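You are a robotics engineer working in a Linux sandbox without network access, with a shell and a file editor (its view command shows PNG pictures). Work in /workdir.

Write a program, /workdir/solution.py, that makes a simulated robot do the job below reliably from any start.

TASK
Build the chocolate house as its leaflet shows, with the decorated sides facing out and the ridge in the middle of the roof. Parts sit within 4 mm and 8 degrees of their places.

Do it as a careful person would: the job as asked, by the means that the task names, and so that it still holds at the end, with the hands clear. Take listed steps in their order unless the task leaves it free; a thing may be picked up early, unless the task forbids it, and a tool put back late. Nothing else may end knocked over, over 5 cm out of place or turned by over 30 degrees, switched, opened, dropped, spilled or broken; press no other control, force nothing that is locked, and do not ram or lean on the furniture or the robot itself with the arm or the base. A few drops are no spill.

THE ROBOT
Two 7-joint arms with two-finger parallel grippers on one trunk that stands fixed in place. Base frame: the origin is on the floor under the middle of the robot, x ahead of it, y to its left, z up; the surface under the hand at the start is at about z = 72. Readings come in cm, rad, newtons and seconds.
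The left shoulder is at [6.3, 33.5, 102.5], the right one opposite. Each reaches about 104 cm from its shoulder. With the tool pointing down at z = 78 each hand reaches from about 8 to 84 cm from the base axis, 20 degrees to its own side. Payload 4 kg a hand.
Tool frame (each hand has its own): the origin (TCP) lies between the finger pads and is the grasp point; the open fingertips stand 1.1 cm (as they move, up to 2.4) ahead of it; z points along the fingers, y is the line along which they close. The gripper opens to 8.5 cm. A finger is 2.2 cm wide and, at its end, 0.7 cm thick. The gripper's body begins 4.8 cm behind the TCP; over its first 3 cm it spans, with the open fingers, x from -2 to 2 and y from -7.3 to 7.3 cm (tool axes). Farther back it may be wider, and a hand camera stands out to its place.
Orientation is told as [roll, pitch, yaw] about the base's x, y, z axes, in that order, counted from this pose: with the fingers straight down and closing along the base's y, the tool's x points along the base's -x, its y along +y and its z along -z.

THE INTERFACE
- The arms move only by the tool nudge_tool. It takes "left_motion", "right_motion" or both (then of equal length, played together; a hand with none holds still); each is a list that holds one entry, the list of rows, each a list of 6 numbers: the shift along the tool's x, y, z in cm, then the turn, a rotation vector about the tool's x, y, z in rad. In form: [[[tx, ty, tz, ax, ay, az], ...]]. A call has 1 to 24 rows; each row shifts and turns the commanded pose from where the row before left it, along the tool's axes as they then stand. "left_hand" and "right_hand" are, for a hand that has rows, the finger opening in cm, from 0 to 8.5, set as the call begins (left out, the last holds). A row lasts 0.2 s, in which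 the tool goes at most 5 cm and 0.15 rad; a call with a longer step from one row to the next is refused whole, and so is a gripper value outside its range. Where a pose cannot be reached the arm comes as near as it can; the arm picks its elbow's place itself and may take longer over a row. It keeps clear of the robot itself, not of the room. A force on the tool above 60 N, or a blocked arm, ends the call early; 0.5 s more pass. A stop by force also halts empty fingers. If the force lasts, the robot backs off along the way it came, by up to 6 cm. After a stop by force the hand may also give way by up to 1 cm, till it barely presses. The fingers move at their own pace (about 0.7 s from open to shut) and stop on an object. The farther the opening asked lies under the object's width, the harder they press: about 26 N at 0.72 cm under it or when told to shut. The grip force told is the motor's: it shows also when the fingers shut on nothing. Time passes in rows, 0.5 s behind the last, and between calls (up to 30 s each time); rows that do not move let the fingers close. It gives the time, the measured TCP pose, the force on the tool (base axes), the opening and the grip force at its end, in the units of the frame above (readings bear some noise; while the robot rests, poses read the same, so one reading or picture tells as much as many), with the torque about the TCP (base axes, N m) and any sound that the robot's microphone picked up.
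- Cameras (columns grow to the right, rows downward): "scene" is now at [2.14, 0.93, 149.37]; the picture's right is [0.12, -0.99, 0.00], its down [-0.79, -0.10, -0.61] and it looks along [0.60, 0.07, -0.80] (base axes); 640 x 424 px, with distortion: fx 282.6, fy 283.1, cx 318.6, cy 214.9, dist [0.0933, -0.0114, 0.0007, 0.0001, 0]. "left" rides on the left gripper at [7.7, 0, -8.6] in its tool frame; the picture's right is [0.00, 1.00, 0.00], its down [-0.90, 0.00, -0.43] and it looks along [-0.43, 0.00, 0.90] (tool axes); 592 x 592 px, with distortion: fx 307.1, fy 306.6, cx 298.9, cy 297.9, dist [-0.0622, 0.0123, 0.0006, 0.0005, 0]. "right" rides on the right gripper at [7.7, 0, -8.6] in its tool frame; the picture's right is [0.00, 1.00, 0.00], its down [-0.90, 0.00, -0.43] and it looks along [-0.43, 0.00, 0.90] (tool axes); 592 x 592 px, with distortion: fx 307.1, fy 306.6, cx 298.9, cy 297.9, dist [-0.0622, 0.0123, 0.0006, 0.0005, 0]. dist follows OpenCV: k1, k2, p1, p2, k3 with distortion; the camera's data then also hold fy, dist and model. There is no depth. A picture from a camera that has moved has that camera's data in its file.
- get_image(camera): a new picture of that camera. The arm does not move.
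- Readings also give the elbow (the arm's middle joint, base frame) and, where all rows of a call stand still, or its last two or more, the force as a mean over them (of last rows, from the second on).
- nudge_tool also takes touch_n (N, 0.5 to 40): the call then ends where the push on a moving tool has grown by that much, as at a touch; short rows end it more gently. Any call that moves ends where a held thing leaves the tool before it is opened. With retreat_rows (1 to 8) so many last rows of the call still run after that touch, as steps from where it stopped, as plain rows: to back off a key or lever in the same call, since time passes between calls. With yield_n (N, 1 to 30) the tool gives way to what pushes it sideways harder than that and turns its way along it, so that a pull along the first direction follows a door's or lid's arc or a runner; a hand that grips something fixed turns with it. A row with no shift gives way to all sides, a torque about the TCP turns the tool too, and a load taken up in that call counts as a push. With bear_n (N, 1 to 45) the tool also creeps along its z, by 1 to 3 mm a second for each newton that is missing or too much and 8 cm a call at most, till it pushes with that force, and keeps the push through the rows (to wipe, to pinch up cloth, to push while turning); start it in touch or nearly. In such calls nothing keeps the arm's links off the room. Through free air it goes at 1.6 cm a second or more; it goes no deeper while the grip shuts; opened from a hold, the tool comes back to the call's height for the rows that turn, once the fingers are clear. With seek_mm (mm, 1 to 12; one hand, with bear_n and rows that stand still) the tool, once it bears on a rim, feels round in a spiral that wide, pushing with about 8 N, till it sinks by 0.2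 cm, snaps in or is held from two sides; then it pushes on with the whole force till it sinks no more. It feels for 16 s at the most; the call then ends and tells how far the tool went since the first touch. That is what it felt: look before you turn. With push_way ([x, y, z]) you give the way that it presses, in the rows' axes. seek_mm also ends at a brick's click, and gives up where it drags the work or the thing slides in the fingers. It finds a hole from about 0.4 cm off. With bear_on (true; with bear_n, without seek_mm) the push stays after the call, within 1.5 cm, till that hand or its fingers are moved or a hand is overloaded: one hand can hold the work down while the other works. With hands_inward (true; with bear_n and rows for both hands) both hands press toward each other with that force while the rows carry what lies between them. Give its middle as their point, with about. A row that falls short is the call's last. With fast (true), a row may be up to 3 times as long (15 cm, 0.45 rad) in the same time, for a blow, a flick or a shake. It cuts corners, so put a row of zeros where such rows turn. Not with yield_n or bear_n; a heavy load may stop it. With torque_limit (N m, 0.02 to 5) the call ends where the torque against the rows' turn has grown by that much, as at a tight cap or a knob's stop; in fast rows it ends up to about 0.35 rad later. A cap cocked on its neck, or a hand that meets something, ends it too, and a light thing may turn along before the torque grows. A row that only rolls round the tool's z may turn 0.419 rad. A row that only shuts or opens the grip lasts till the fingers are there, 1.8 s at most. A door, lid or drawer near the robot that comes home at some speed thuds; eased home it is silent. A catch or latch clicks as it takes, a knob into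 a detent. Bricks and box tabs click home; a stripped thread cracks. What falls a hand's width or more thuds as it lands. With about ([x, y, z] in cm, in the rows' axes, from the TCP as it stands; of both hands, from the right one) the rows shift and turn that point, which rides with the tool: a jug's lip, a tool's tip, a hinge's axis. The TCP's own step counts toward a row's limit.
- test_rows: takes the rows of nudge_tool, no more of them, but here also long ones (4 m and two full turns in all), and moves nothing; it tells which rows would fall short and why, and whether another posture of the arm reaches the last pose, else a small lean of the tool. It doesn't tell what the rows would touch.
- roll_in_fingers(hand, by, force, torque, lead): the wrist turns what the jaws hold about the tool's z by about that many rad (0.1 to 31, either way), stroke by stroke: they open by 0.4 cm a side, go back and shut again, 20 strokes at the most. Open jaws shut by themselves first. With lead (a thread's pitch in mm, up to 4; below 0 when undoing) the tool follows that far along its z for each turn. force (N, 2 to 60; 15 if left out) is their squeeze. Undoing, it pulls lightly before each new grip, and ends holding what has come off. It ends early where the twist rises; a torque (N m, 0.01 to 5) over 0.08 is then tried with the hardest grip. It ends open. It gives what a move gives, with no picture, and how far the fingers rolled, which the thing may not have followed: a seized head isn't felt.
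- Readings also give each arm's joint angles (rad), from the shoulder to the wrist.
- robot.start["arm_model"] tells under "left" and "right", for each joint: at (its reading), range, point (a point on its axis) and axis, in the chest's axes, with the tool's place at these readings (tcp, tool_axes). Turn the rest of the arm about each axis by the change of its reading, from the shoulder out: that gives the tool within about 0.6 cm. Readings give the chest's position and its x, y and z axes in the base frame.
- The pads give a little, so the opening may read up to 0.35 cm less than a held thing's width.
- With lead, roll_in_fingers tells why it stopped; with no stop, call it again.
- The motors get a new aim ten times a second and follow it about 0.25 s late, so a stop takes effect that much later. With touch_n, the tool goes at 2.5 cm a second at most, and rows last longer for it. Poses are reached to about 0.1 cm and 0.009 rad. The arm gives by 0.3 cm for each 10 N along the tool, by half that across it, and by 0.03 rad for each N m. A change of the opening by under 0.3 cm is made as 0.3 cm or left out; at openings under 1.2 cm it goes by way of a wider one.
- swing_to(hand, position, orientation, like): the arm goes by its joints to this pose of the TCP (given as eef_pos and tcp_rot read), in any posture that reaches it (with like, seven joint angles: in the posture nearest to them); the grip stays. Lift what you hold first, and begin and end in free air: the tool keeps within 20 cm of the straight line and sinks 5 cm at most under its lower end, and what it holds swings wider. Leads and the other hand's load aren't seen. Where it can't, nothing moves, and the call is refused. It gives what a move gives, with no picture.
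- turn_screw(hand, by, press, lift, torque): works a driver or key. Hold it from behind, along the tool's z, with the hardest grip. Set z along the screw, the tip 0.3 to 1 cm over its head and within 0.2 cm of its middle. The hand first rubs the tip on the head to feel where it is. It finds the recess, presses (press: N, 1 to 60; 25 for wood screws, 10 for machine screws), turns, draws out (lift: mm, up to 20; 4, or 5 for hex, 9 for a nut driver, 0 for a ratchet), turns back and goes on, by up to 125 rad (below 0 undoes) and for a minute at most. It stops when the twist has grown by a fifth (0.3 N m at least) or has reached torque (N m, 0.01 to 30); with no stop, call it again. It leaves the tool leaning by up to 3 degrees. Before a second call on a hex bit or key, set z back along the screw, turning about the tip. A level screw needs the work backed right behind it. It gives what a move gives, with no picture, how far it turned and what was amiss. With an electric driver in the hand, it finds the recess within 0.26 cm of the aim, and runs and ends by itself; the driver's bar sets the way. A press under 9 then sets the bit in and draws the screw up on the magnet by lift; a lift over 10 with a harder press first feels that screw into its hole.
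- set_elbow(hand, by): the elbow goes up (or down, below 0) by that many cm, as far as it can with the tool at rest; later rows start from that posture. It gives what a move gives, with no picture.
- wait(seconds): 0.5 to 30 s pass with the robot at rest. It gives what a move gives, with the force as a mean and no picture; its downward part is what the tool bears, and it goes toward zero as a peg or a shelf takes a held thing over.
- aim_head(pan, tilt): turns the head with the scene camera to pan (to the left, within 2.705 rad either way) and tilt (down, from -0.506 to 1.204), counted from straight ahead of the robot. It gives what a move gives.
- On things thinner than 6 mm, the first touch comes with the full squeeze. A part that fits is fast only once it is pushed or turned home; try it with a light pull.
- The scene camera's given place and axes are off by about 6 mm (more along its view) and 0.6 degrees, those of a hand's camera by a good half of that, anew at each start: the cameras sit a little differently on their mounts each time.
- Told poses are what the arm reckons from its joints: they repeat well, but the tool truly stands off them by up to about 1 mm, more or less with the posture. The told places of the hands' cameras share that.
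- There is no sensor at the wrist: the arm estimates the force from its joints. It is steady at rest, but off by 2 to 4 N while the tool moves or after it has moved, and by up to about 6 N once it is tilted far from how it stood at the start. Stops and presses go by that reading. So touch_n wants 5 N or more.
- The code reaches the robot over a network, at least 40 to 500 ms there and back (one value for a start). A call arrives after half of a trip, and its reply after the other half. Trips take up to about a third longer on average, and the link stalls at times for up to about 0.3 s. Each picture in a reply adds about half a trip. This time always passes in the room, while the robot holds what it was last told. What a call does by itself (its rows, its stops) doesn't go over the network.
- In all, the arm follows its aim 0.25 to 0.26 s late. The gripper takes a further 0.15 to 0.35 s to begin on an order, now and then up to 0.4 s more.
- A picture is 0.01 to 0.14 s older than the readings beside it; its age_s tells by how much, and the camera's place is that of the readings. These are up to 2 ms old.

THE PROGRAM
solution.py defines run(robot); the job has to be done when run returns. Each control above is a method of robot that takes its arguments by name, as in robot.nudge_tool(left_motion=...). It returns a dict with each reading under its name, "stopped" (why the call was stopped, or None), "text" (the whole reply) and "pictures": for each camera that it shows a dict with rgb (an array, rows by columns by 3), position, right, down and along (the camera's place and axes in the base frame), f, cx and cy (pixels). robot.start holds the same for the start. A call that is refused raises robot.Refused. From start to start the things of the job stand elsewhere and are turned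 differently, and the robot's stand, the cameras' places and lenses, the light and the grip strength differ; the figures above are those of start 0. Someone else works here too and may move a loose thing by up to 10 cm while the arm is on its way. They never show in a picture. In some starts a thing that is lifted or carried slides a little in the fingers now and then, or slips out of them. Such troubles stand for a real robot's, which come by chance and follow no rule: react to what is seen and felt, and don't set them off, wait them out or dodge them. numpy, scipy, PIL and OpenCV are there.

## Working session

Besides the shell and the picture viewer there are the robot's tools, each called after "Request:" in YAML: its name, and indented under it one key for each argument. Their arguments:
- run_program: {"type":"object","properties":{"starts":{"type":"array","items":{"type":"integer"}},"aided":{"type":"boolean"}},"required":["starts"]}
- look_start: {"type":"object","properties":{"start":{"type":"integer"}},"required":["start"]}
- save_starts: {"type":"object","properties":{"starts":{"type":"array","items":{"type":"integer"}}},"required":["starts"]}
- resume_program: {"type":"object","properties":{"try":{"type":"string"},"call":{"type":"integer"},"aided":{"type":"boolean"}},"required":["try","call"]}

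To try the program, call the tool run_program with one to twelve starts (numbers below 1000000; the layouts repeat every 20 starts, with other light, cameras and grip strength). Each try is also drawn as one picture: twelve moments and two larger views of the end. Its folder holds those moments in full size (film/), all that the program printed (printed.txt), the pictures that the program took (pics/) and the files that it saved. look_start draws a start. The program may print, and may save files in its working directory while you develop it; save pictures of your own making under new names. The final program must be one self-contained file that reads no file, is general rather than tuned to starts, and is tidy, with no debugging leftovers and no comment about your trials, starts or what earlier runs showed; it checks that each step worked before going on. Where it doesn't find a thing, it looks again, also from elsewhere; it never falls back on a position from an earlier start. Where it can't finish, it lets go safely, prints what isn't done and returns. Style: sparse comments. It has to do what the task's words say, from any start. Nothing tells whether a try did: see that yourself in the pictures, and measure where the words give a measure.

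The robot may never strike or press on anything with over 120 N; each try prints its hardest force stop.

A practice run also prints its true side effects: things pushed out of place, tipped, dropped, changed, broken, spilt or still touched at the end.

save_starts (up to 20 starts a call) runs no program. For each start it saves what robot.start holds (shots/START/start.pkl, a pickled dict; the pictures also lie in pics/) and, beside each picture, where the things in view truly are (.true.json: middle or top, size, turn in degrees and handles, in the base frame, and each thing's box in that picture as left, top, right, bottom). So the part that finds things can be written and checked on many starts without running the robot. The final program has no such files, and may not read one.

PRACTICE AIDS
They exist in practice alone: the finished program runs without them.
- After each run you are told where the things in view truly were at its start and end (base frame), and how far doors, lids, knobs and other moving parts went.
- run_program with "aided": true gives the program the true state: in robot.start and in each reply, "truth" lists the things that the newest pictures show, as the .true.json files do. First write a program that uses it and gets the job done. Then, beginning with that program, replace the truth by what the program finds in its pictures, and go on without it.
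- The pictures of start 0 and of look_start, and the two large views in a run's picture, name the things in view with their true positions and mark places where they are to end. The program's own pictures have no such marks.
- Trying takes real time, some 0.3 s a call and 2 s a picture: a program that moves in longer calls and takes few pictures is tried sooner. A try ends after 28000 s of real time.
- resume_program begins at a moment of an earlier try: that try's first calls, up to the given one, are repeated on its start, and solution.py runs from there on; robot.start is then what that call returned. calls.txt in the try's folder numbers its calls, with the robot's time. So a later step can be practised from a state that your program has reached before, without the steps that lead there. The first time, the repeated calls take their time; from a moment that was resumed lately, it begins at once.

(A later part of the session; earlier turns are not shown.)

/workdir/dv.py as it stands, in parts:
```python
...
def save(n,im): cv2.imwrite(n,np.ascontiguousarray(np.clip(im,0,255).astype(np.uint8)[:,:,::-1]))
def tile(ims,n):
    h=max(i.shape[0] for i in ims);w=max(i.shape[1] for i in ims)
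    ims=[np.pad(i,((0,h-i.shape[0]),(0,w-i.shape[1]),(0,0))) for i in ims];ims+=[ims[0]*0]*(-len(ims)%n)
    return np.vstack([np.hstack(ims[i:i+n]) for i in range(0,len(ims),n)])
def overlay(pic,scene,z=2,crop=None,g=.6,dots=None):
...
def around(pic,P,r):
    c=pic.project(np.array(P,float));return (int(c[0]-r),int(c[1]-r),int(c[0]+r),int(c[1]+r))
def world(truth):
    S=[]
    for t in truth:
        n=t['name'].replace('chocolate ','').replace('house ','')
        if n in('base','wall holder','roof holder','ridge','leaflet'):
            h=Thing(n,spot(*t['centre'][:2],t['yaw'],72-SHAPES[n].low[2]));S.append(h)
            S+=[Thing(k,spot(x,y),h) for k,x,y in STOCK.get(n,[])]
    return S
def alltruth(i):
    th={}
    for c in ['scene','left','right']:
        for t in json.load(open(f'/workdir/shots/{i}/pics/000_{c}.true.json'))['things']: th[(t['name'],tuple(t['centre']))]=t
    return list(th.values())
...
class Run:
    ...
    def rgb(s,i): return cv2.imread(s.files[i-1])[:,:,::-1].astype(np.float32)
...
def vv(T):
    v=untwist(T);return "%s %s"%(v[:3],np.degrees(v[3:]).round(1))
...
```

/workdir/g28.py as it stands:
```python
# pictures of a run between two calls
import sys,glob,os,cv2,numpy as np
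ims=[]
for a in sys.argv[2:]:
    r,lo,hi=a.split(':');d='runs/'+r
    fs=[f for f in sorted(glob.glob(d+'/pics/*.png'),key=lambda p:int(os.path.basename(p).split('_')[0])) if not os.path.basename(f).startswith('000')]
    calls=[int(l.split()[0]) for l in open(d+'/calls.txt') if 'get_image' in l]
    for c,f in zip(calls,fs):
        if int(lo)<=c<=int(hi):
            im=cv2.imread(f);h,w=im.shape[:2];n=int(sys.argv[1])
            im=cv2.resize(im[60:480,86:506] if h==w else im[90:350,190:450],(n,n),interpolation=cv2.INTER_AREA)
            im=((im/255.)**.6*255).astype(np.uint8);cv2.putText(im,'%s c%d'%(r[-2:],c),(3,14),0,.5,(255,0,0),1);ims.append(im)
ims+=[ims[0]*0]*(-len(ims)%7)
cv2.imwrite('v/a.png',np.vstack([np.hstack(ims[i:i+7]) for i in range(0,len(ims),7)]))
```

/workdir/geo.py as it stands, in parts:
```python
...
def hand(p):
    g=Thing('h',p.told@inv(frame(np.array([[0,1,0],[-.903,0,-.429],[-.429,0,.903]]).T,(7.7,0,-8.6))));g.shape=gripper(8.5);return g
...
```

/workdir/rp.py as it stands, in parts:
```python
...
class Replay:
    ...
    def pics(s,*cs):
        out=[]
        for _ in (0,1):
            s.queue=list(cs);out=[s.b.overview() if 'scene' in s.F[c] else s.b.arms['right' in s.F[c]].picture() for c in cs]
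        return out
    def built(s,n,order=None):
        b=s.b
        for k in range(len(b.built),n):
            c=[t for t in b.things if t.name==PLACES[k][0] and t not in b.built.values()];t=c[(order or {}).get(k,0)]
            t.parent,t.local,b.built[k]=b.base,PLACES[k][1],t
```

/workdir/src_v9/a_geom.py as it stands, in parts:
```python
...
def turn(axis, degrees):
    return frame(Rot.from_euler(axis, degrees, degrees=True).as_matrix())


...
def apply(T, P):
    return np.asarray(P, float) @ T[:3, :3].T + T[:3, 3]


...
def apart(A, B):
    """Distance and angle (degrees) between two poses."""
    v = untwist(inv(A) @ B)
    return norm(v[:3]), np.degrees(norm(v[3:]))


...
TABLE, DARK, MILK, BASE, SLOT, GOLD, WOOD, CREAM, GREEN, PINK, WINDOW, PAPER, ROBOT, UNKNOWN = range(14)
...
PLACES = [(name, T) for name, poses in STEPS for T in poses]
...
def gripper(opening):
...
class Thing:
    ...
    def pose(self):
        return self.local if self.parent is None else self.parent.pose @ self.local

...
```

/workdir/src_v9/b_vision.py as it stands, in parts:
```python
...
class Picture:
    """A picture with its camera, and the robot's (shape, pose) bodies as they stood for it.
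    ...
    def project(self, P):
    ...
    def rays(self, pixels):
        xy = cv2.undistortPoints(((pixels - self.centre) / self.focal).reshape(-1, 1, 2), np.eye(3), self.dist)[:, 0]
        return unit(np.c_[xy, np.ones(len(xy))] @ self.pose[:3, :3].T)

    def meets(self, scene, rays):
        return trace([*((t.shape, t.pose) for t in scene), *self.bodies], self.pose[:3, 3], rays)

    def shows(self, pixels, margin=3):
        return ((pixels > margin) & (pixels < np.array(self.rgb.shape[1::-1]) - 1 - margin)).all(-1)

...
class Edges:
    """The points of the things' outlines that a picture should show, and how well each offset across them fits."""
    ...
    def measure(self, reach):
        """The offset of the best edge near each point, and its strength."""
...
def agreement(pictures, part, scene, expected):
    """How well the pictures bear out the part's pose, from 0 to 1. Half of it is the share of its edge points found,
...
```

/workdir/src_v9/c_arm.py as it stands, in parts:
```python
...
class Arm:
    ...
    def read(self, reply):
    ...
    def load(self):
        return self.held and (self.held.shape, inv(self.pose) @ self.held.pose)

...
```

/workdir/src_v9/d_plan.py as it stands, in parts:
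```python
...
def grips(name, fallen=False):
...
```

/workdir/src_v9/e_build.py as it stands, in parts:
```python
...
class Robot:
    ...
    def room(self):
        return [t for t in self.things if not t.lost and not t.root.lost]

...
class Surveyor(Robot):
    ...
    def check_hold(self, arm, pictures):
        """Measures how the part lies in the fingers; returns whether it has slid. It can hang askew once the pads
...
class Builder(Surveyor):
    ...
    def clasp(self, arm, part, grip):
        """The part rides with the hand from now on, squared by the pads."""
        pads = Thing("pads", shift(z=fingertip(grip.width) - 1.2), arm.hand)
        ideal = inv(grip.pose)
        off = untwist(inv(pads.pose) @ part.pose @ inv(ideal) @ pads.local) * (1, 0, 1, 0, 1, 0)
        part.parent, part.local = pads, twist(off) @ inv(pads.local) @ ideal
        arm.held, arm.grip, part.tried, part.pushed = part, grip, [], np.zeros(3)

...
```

View /workdir/v/a.png

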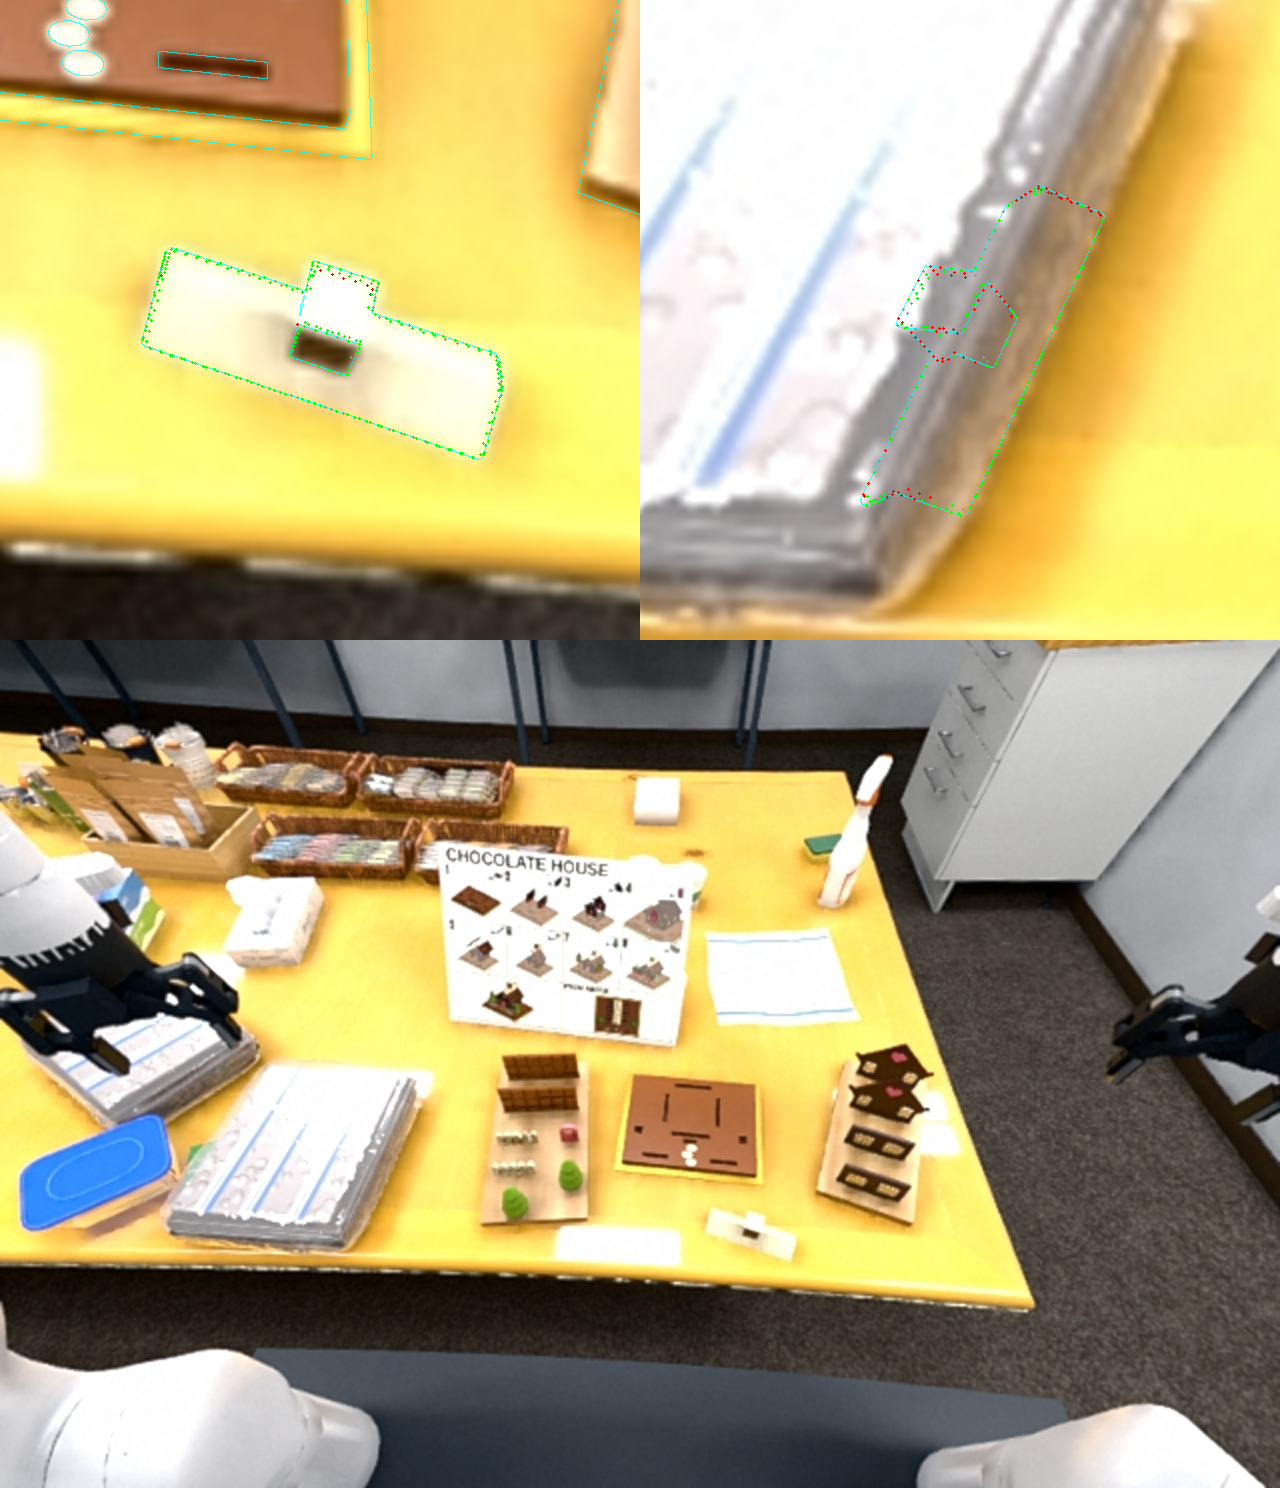

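```bash
cd /workdir && cat > g49.py <<'E'
from dv import *
out={}
for d in sorted(glob.glob('runs/*')):
    n=int(d.split('start')[1])
    fs=[f for f in sorted(glob.glob(d+'/pics/*.png'),key=lambda p:int(os.path.basename(p).split('_')[0])) if not os.path.basename(f).startswith('000')]
    if n in out or len(fs)<60:continue
    W=world(alltruth(n%20));row=[]
    for cam in('scene','left','right'):
        C=[]
        for f in [f for f in fs if cam in f][:6 if cam=='scene' else 12]:
            j=json.load(open(f[:-4]+'.json'));j['rgb']=cv2.imread(f)[:,:,::-1];p=Picture(j)
            B=next(t for t in W if t.name=='base').middle
            P=np.array([(B[0]+x,B[1]+y,72) for x in np.arange(-20,20,1.5) for y in np.arange(-35,35,1.5)]);px=p.project(P);ok=p.shows(px)
            if ok.sum()<50:continue
            px=px[ok];m=p.meets(W,p.rays(px))[2]==TABLE;c=p.rgb[px[m,1].astype(int),px[m,0].astype(int)];c=c[c[:,0]>c[:,2]*1.3+20]
            if len(c)>30:C.append(np.median(c,0))
        C=np.array(C) if C else np.zeros((1,3));row+=[C[C[:,1].argmin()],C[C[:,1].argmax()]]
    out[n]=np.array(row).astype(int)
pickle.dump(out,open('expo.pkl','wb'));print(len(out))
for k,cam in enumerate(('scene','left','right')):
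    o=sorted(out,key=lambda n:out[n][2*k+1,1])
    print(cam);[print('  ',n,*out[n][2*k:2*k+2]) for n in o[:3]+o[len(o)//2:len(o)//2+1]+o[-7:]]
E
OMP_NUM_THREADS=1 timeout 560 python3 g49.py; ls shots | wc -l; head -30 b8.py; head -40 drops2.py
```

```text
111
scene
   53 [182 132  62] [182 133  62]
   800 [168 135  60] [170 137  62]
   43 [173 137  62] [174 138  62]
   1200 [217 161  71] [219 163  72]
   104 [235 184  82] [238 186  84]
   1157 [246 186  90] [246 187  90]
   44 [241 190  99] [242 191 100]
   251 [243 190  95] [243 191  96]
   1136 [253 200  90] [253 201  90]
   60 [255 203 102] [255 205 104]
   1347 [255 231 108] [255 232 109]
left
   188 [152 113  40] [179 136  68]
   400 [148 116  61] [174 136  72]
   1263 [147 118  64] [172 137  76]
   1284 [172 133  53] [220 169  66]
   1242 [206 164  98] [249 198 112]
   44 [222 170  93] [254 200 108]
   36 [230 169  82] [255 201  98]
   604 [213 166  84] [253 201 105]
   989 [220 162  70] [255 203 110]
   312 [221 171  94] [254 205 118]
   709 [223 175  88] [254 207 104]
right
   49 [157 119  50] [176 135  58]
   125 [148 107  37] [185 135  52]
   69 [147 116  52] [172 136  60]
   81 [163 116  38] [233 168  69]
   604 [202 154  64] [253 195  94]
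   57 [193 150  63] [253 196  86]
   68 [131 101  30] [245 196  97]
   535 [207 159  74] [252 199  97]
   884 [189 149  72] [248 199 104]
   44 [212 165  81] [253 201 105]
   1157 [189 142  59] [254 201  95]
40
from dv import *
import sys
for d in sys.argv[1:]:
    r=Run(os.path.basename(d));out=[];N=0;mx=np.zeros(3)
    for n,(tag,_) in sorted(r.snaps.items()):
        if tag!='take':continue
        k=r.get(n);b,plan=k['b'],k['plan'];part=plan.part;b.outset=None
        if part.loose or plan.meeting:continue
        m=next((j for j in range(n+1,n+30) if j in r.snaps and r.snaps[j][0] in('fit','take','choose')),None)
        if m is None or r.snaps[m][0]!='fit':continue
        P=r.get(m)['pictures']
        try:b.measure(P,part.root,.6)
        except Trouble as e:out.append('#%d %s'%(n,e));continue
        l=part.local;rest=part.pose;a=refit(P,part,part,b.room(),spread(0.06,1),[spread(0.25,3),spread(0.5,8)]);pose=part.pose;part.local=l;N+=1
        dd,deg=apart(pose@shift(*part.shape.centre),rest@shift(*part.shape.centre))
        tr=[t['tilt'] for t in r.truth.get(P[0].idx,[]) if t['name'].endswith(part.name) and norm(t['centre']-part.middle)<2]
        y=(inv(rest@plan.grip.pose)@pose@plan.grip.pose)[1,3]
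        if abs(y)>.25 or (tr and tr[0]>2):out.append('#%d %s a%.2f y%.2f true%s'%(n,part.name[:2],a,y,tr))
    print(d[-2:],N,'; '.join(out),flush=True)
from drops import *
def job(name):
    r=Run(name);r.rgb=lambda i:np.zeros((592,592,3),np.float32);rng=np.random.default_rng(int(name[-2:]));out=[];done=set()
    for n,(tag,_) in r.snaps.items():
        if tag!='travel':continue
        k=r.get(n);b,arm=k['b'],k['arm']
        if not arm.held or len(b.built) in done:continue
        done.add(len(b.built));true_leaflet(b,name);part=arm.held
        way=route(arm,k['goal'],k['q'],b.obstacles(arm))
        if way is None:continue
        W=np.concatenate([between(arm.pose,way[0][0],3),way[0],[k['goal']]])
        for j in (rng.integers(3),rng.integers(len(W)),len(W)-1-rng.integers(3)):
            out.append((name,n,part.name,fall(part,W[j]@arm.load[1],[t for t in b.room() if t is not part],rng)))
    return out
if __name__=='__main__':
    from multiprocessing import Pool
    with Pool(2) as p: D=sum(p.map(job,sys.argv[1:],1),[])
    pickle.dump(D,open('drops2.pkl','wb'));print(Counter(d[2] for d in D))
```

```bash
cd /workdir && python3 g28.py 200 036_start1389:290:480 && cp v/a.png v/b.png; awk '{printf "%s:%s ", $1, substr($4,1,1)}' runs/036_start1389/calls.txt | cut -c1-10 >/dev/null; python3 - <<'E'
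import glob,os,cv2,numpy as np
d='/workdir/runs/036_start1389'
fs=[f for f in sorted(glob.glob(d+'/pics/*.png'),key=lambda p:int(os.path.basename(p).split('_')[0])) if not os.path.basename(f).startswith('000')]
calls=[int(l.split()[0]) for l in open(d+'/calls.txt') if 'get_image' in l]
ims=[];n=190
for c,f in list(zip(calls,fs))[14::7]:
    im=cv2.imread(f);h,w=im.shape[:2]
    im=cv2.resize(im[60:480,86:506] if h==w else im[90:350,190:450],(n,n),interpolation=cv2.INTER_AREA)
    im=((im/255.)**.6*255).astype(np.uint8);cv2.putText(im,'c%d'%c,(3,14),0,.5,(255,0,0),1);ims.append(im)
ims+=[ims[0]*0]*(-len(ims)%8)
cv2.imwrite('/workdir/v/a.png',np.vstack([np.hstack(ims[i:i+8]) for i in range(0,len(ims),8)]))
E
```

```text
(no output)
```

View /workdir/v/a.png

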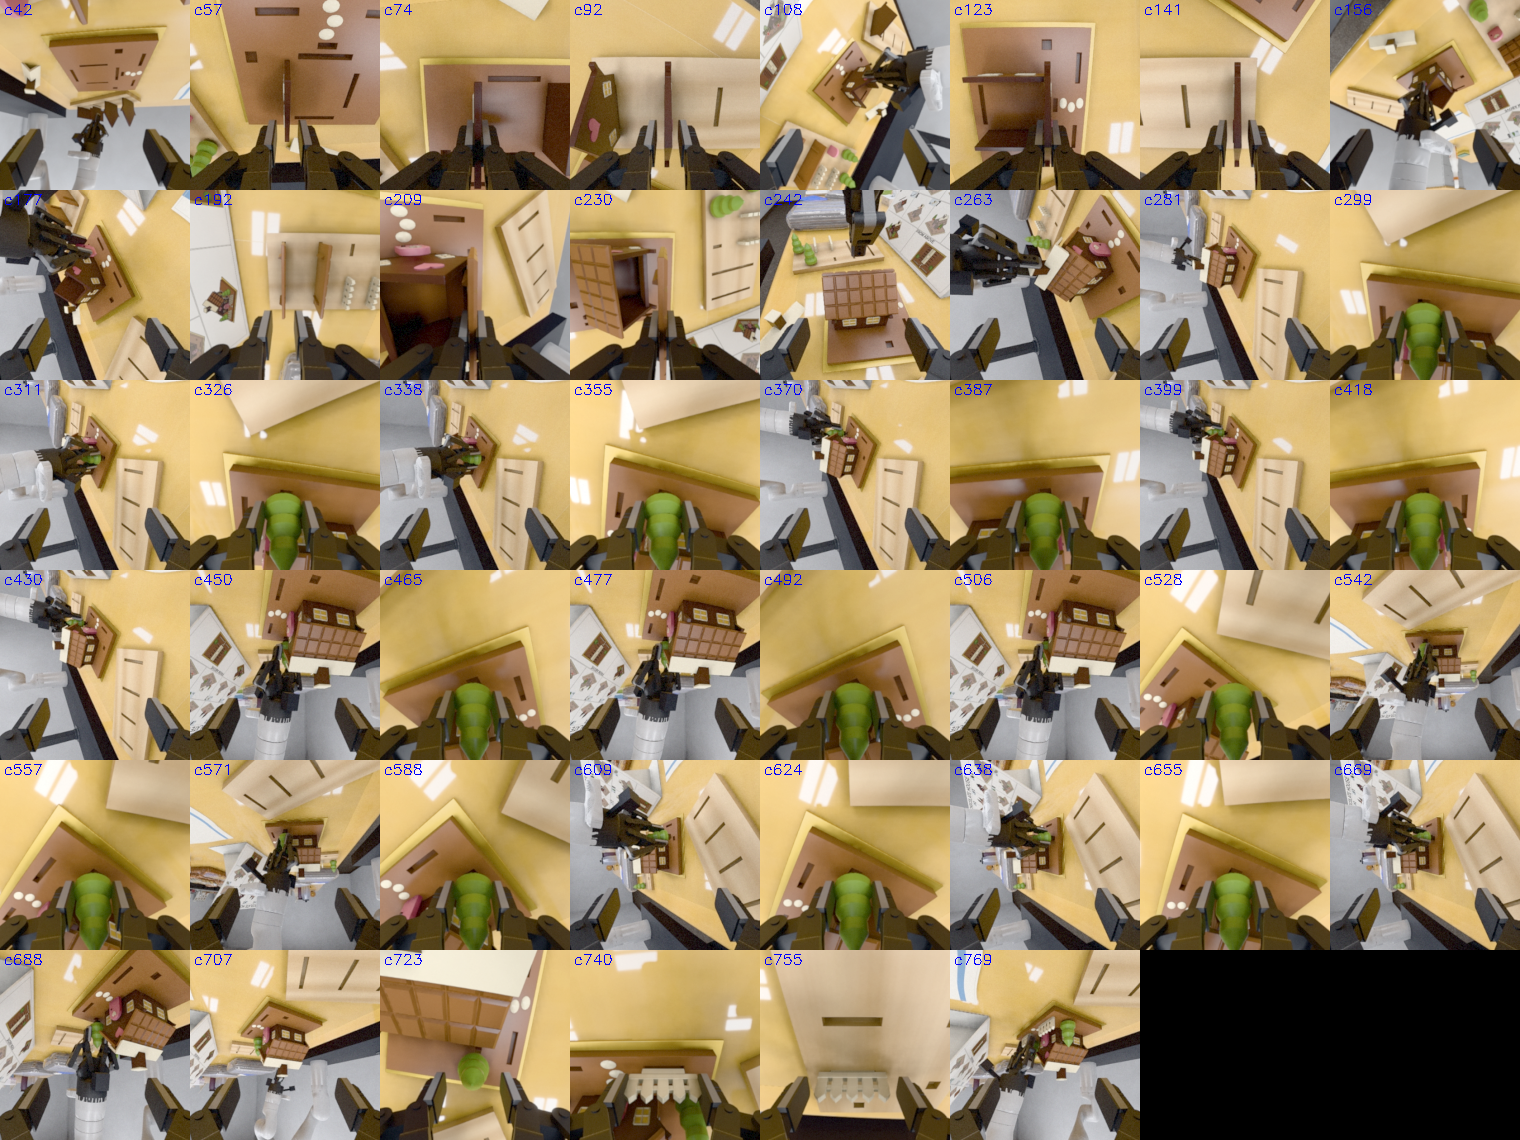

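```bash
cd /workdir && awk '$1>=281&&$1<=362||$1>=675&&$1<=710{printf "%s:%s%s ", $1, substr($4,1,1), ($4=="nudge_tool"?sprintf("%.1f",$2-t):"")} {t=$2}' runs/036_start1389/calls.txt; python3 g28.py 300 036_start1389:284:312 036_start1389:690:707
```

```text
281:g 282:n2.8 283:n5.4 284:n3.7 285:n2.5 286:g 287:g 288:n8.6 289:g 290:g 291:n6.0 292:n2.1 293:n0.9 294:g 295:g 296:n5.6 297:n1.8 298:n1.0 299:g 300:g 301:n6.3 302:g 303:g 304:n5.5 305:n1.8 306:n0.9 307:g 308:g 309:n7.0 310:g 311:g 312:n9.2 313:n1.9 314:n1.1 315:g 316:g 317:n8.4 318:g 319:g 320:n5.5 321:n1.7 322:n1.0 323:g 324:g 325:n5.3 326:g 327:g 328:n4.2 329:g 330:g 331:n5.2 332:n1.6 333:n0.8 334:g 335:g 336:n3.9 337:g 338:g 339:n3.7 340:n1.6 341:n0.8 342:g 343:g 344:n3.5 345:n1.7 346:n0.7 347:g 348:g 349:n4.3 350:g 351:g 352:n3.6 353:n1.7 354:n0.8 355:g 356:g 357:n5.3 358:g 359:g 360:n3.7 361:n1.5 362:n1.0 675:n0.7 676:n0.9 677:n3.4 678:a 679:g 680:n3.1 681:n5.3 682:n5.2 683:n7.2 684:g 685:g 686:n5.5 687:g 688:g 689:n3.5 690:n2.0 691:g 692:g 693:n4.5 694:n1.8 695:g 696:g 697:n4.3 698:n5.4 699:n5.4 700:n3.2 701:g 702:n1.6 703:n3.6 704:g 705:n2.1 706:n1.2 707:g 708:n3.3 709:n5.4 710:n3.8 
```

View /workdir/v/a.png

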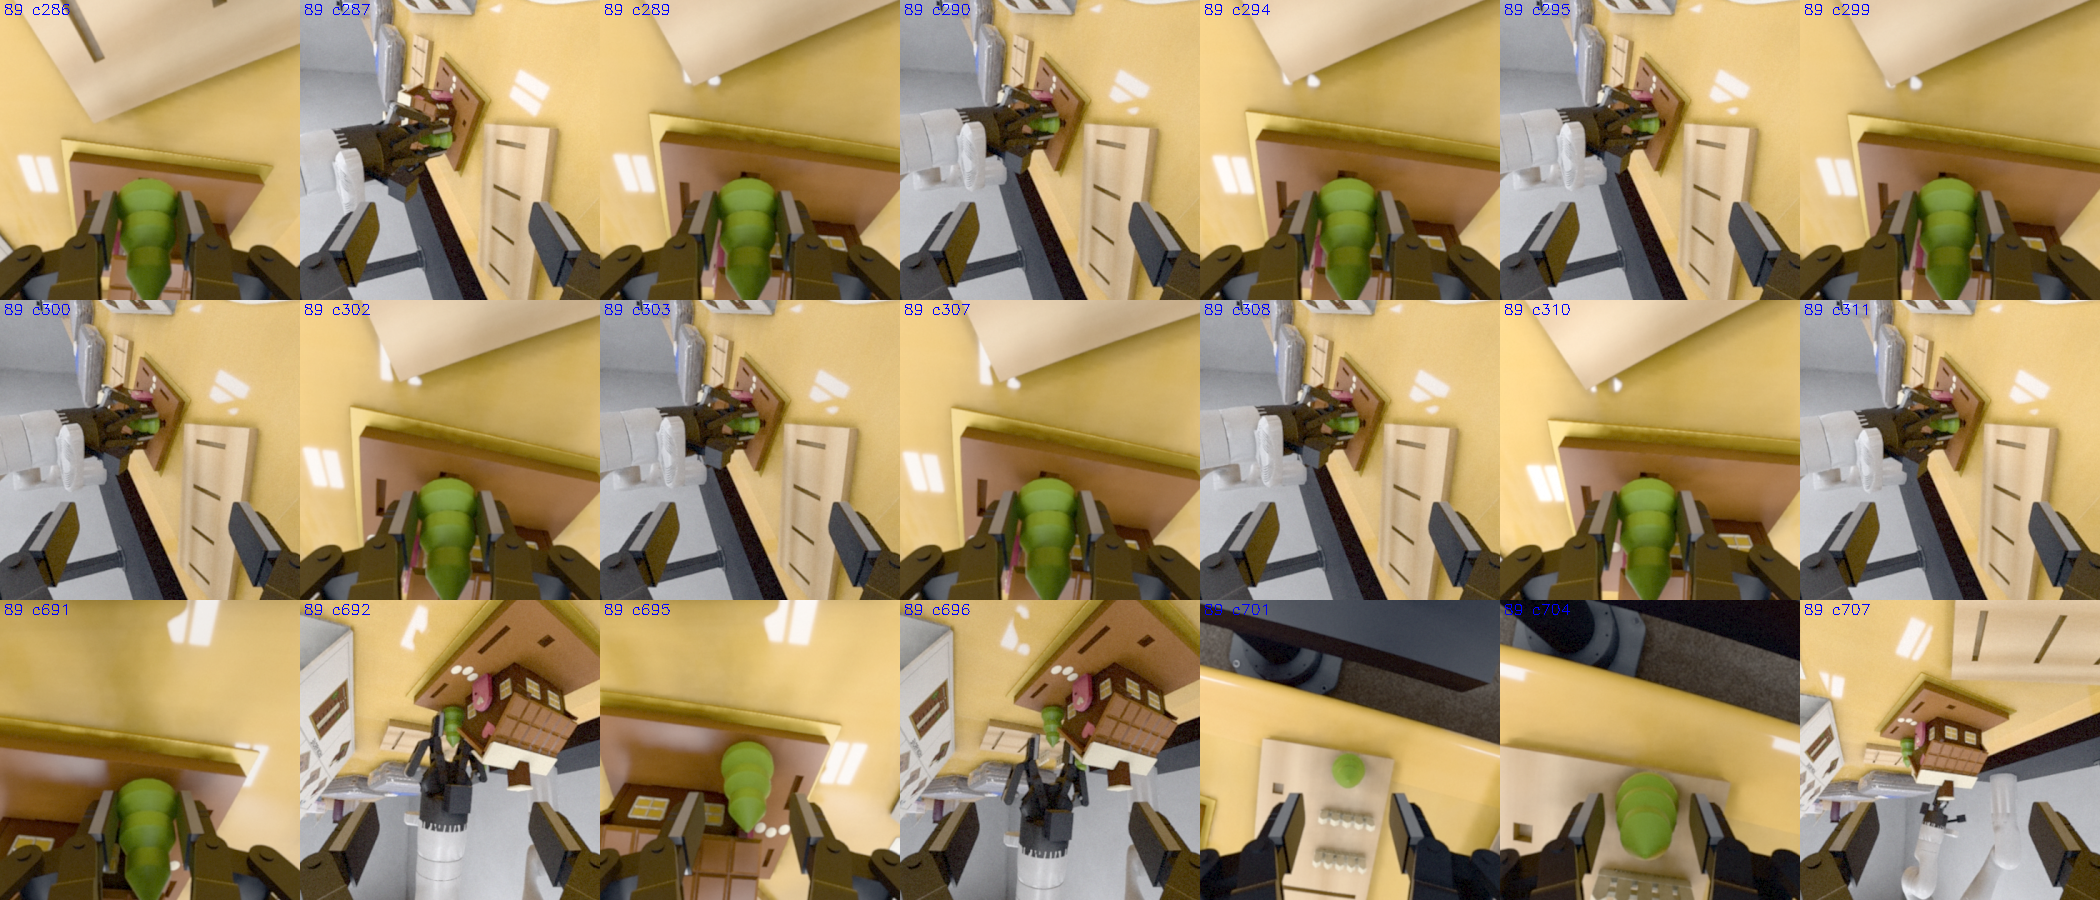

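```bash
cd /workdir && awk '$1>=268&&$1<=282{printf "%s:%s ", $1, substr($4,1,1)}' runs/036_start1389/calls.txt; cat > g50.py <<'E'
from rp import *
r=Replay('036_start1389');b=r.b;r.built(8);arm=b.arms[0];H=next(t for t in b.things if t.name=='roof holder')
print([vv(a.mount.local) for a in b.arms]);print(vv(b.base.pose))
ims=[];arm.hand.shape=gripper(5.0)
for c in [c for c in r.F if c<281][-2:]:
    P=r.pics(c);b.measure(P,H,.6)
tree,grip=min(((t,g) for t in b.things if t.name=='tree' for g in grips('tree')),key=lambda x:sum(apart(x[0].pose@x[1].pose,arm.pose)));print(apart(tree.pose@grip.pose,arm.pose),grip.pose)
b.clasp(arm,tree,grip);arm.width=3.5;arm.hand.shape=gripper(3.5);pads=tree.parent;p0=pads.local
for c in (286,289,294,299,302,307,310,315,318,323,326):
    P=r.pics(c,c+1);b.measure(P,b.base,.6 if c==286 else .25);s=b.check_hold(arm,P)
    S=min((b.base.pose@PLACES[k][1]@turn('z',a) for k in(8,9) for a in(0,90,180,270)),key=lambda S:sum(apart(S,tree.pose)))
    print(c,s,'%.2f'%agreement(P,tree,b.room(),0),vv(inv(p0)@pads.local),'| seat',vv(inv(S)@tree.pose),'| base',vv(b.base.pose))
    if c in(289,294):ims+=[overlay(p,b.room(),z,around(p,tree.pose[:3,3],240//z),dots=Edges(p,[tree],b.room())) for p,z in zip(P,(2,6))]
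save('v/a.png',tile(ims,4))
E
OMP_NUM_THREADS=1 timeout 560 python3 g50.py
```

```text
268:n 269:n 270:g 271:g 272:n 273:n 274:n 275:g 276:n 277:n 278:g 279:n 280:n 281:g 282:n ['[0.3  0.39 0.48] [0.3 0.5 0.1]', '[-0.06  0.23  0.05] [ 0.2  0.2 -0. ]']
[46.12  6.94 73.6 ] [ 0.1 -0.  86.3]
(np.float64(0.1942343862509081), np.float64(0.3294650721000216)) [[-0.15  0.99  0.04 -0.09]
 [ 0.95  0.16 -0.26  0.55]
 [-0.26  0.   -0.97  3.29]
 [ 0.    0.    0.    1.  ]]
286 False 0.63 [-0.11  0.14  0.03] [ 0.   0.7 -0. ] | seat [0.52 3.65 3.95] [ 0.3  0.4 -0.2] | base [46.11  6.85 73.61] [ 0.1  0.2 86. ]
289 False 0.66 [-0.01  0.11 -0.12] [ 0.1 -0.5 -0. ] | seat [-0.07  0.09  1.35] [-0.8 -0.4  0.4] | base [46.06  6.89 73.63] [-0.1  0.  85.8]
294 False 0.71 [-0.01  0.11 -0.11] [ 0.1 -0.9 -0. ] | seat [ 0.13 -0.07  1.29] [-0.8 -0.5  0.4] | base [46.06  6.89 73.62] [-0.1  0.  85.9]
299 False 0.70 [-0.01  0.11 -0.11] [ 0.1 -1.  -0. ] | seat [0.08 0.09 1.33] [-0.5  0.1 -0.1] | base [46.07  6.89 73.64] [-0.   0.  85.9]
302 False 0.68 [ 0.01  0.12 -0.13] [ 0.1 -1.2 -0. ] | seat [0.05 0.05 1.27] [-1.1  0.   4.3] | base [46.07  6.9  73.63] [ 0.   0.1 85.9]
307 False 0.72 [ 0.01  0.11 -0.12] [ 0.1 -1.6 -0. ] | seat [0.02 0.06 1.4 ] [-0.6 -0.4  3.8] | base [46.09  6.88 73.64] [ 0.   0.  85.8]
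310 False 0.69 [ 0.01  0.11 -0.13] [ 0.1 -1.7 -0. ] | seat [-0.01  0.08  1.39] [-0.8  0.2 -3.8] | base [46.09  6.89 73.62] [ 0.1  0.1 85.9]
315 False 0.70 [ 0.01  0.12 -0.14] [ 0.1 -1.8 -0. ] | seat [0.02 0.15 1.43] [-0.4  0.3 -4.2] | base [46.09  6.91 73.62] [ 0.1  0.1 85.9]
318 False 0.71 [ 0.02  0.11 -0.14] [ 0.1 -1.9 -0. ] | seat [0.19 0.06 1.38] [-0.5 -0.2  0.2] | base [46.07  6.88 73.63] [ 0.   0.1 85.9]
323 False 0.72 [ 0.02  0.11 -0.14] [ 0.1 -1.9 -0. ] | seat [0.23 0.17 1.45] [-0.5 -0.3  0.2] | base [46.05  6.88 73.64] [-0.1  0.1 85.9]
326 False 0.69 [ 0.01  0.11 -0.14] [ 0.1 -2.2 -0. ] | seat [-0.18  0.06  1.26] [-0.9  0.1  0.2] | base [46.05  6.89 73.62] [-0.1  0.1 85.9]
```

View /workdir/v/a.png

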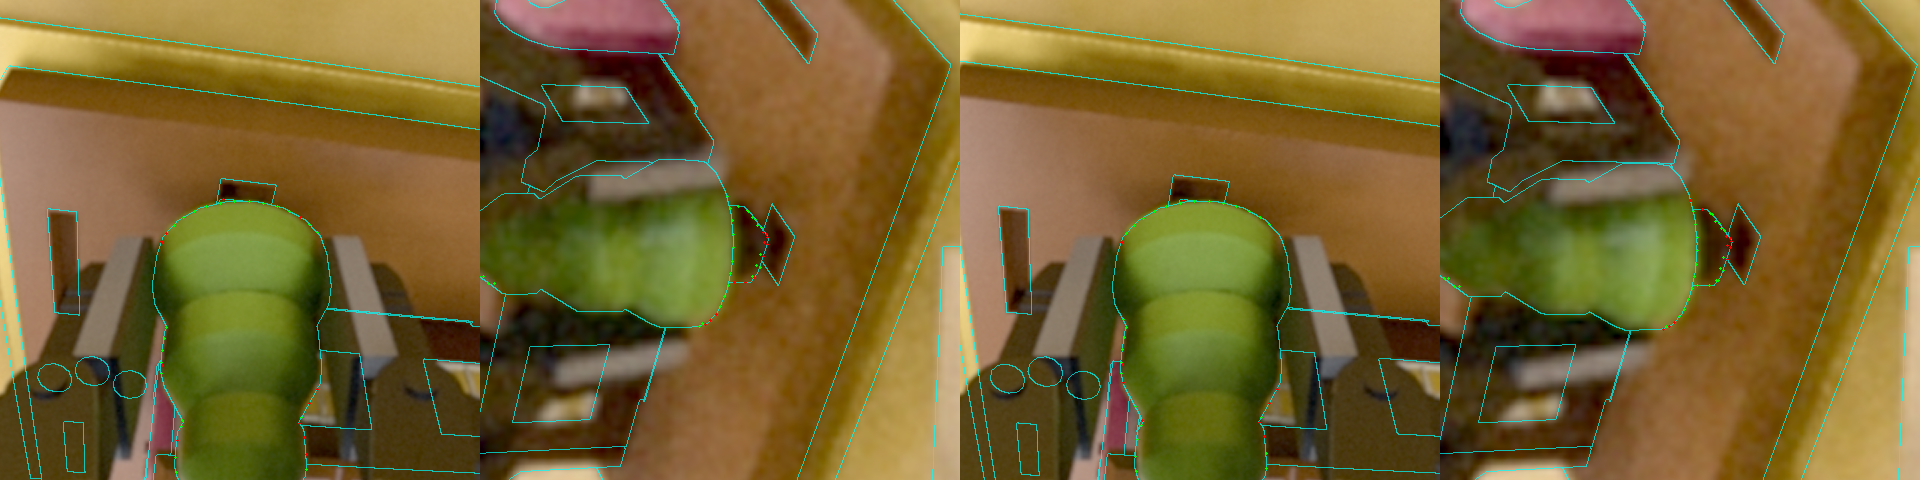

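```bash
cd /workdir && python3 - <<'E'
s=open('g50.py').read()
s=s[:s.index("for c in (286")]+'''pickle.dump(0,open('/tmp/x','wb'))
for c in (286,289,355,449,464,541,556,608,623,684,687,691):
    if 'left' not in r.F.get(c,''):print(c,'?');continue
    P=r.pics(c,c+1);b.measure(P,b.base,.6);pads.local=p0
    for _ in range(2):s=b.check_hold(arm,P)
    S=min((b.base.pose@PLACES[k][1]@turn('z',a) for k in(8,9) for a in(0,90,180,270)),key=lambda S:sum(apart(S,tree.pose)))
    print(c,s,'%.2f'%agreement(P,tree,b.room(),0),vv(inv(p0)@pads.local),'| seat',vv(inv(S)@tree.pose),'| base',vv(b.base.pose),vv(P[1].slack.local))
    if c in(289,355,687,691):pads.local=p0;ims+=[overlay(p,[tree,b.base],z,around(p,apply(tree.pose,(0,0,h)),240//z)) for p,z,h in zip(P,(2,10),(3,0))]
save('v/a.png',tile(ims,4))
'''
open('g51.py','w').write(s)
E
OMP_NUM_THREADS=1 timeout 560 python3 g51.py
```

```text
['[0.3  0.39 0.48] [0.3 0.5 0.1]', '[-0.06  0.23  0.05] [ 0.2  0.2 -0. ]']
[46.12  6.94 73.6 ] [ 0.1 -0.  86.3]
(np.float64(0.1942343862509081), np.float64(0.3294650721000216)) [[-0.15  0.99  0.04 -0.09]
 [ 0.95  0.16 -0.26  0.55]
 [-0.26  0.   -0.97  3.29]
 [ 0.    0.    0.    1.  ]]
286 False 0.62 [-0.11  0.14  0.03] [ 0.   0.8 -0. ] | seat [0.53 3.65 3.95] [ 0.3  0.5 -0.2] | base [46.11  6.85 73.61] [ 0.1  0.2 86. ] [ 0.02  0.09 -0.05] [-0.1 -0.1  0.3]
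289 False 0.69 [-0.06  0.08 -0.01] [ 0.  -0.8 -0. ] | seat [-0.08 -0.01  1.27] [-1.2 -0.5  0.4] | base [46.06  6.89 73.63] [-0.1  0.1 85.8] [-0.04  0.13  0.07] [-0.  -0.   0.3]
355 False 0.68 [-0.04  0.1  -0.05] [ 0.  -0.3 -0. ] | seat [ 0.04 -0.01  1.08] [3.5 0.8 8.1] | base [46.05  6.87 73.62] [-0.  -0.1 85.9] [-0.02  0.13  0.1 ] [-0.  -0.   0.3]
449 False 0.57 [-0.02  0.1  -0.08] [ 0.  -0.5 -0. ] | seat [0.03 0.   1.22] [  1.2  -0.4 -36.1] | base [46.03  6.89 73.68] [-0.1 -0.2 85.8] [ 0.19  0.03 -0.08] [-0.1 -0.3  0.2]
464 ?
541 False 0.67 [-0.05  0.1  -0.03] [ 0.  -0.5 -0. ] | seat [ 0.06 -0.04  1.13] [ 1.4  0.3 36.3] | base [46.1   6.88 73.59] [-0.2 -0.5 85.7] [ 0.15  0.09 -0.09] [ 0.  -0.1 -0.1]
556 ?
608 False 0.75 [-0.    0.13 -0.14] [ 0.1 -0.1 -0. ] | seat [0.2  3.96 4.05] [ 3.   0.6 18.5] | base [46.14  6.89 73.57] [ 0.1 -0.4 85.8] [-0.06  0.11 -0.04] [0.  0.2 0.2]
623 ?
684 False 0.66 [-0.05  0.09 -0.03] [ 0.  -0.1 -0. ] | seat [-0.53  3.88  4.01] [ 2.2 -0.2  0.6] | base [46.02  6.89 73.64] [-0.1  0.1 85.8] [ 0.15 -0.12 -0.05] [-0.2 -0.4  0.5]
687 False 0.71 [ 0.02  0.1  -0.13] [ 0.  -1.9 -0. ] | seat [-0.03  0.03  1.2 ] [ 0.2 -0.9  0.1] | base [46.07  6.91 73.67] [ 0.  -0.  85.7] [ 0.14 -0.13 -0.07] [-0.3 -0.4  0.4]
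691 False 0.66 [-0.02  0.09 -0.1 ] [ 0.  -0.4 -0. ] | seat [ 0.07 -0.03  0.  ] [ 1.5 -0.3  0.1] | base [46.03  6.9  73.66] [ 0.  -0.  85.8] [ 0.16 -0.17 -0.07] [-0.4 -0.3  0.4]
```

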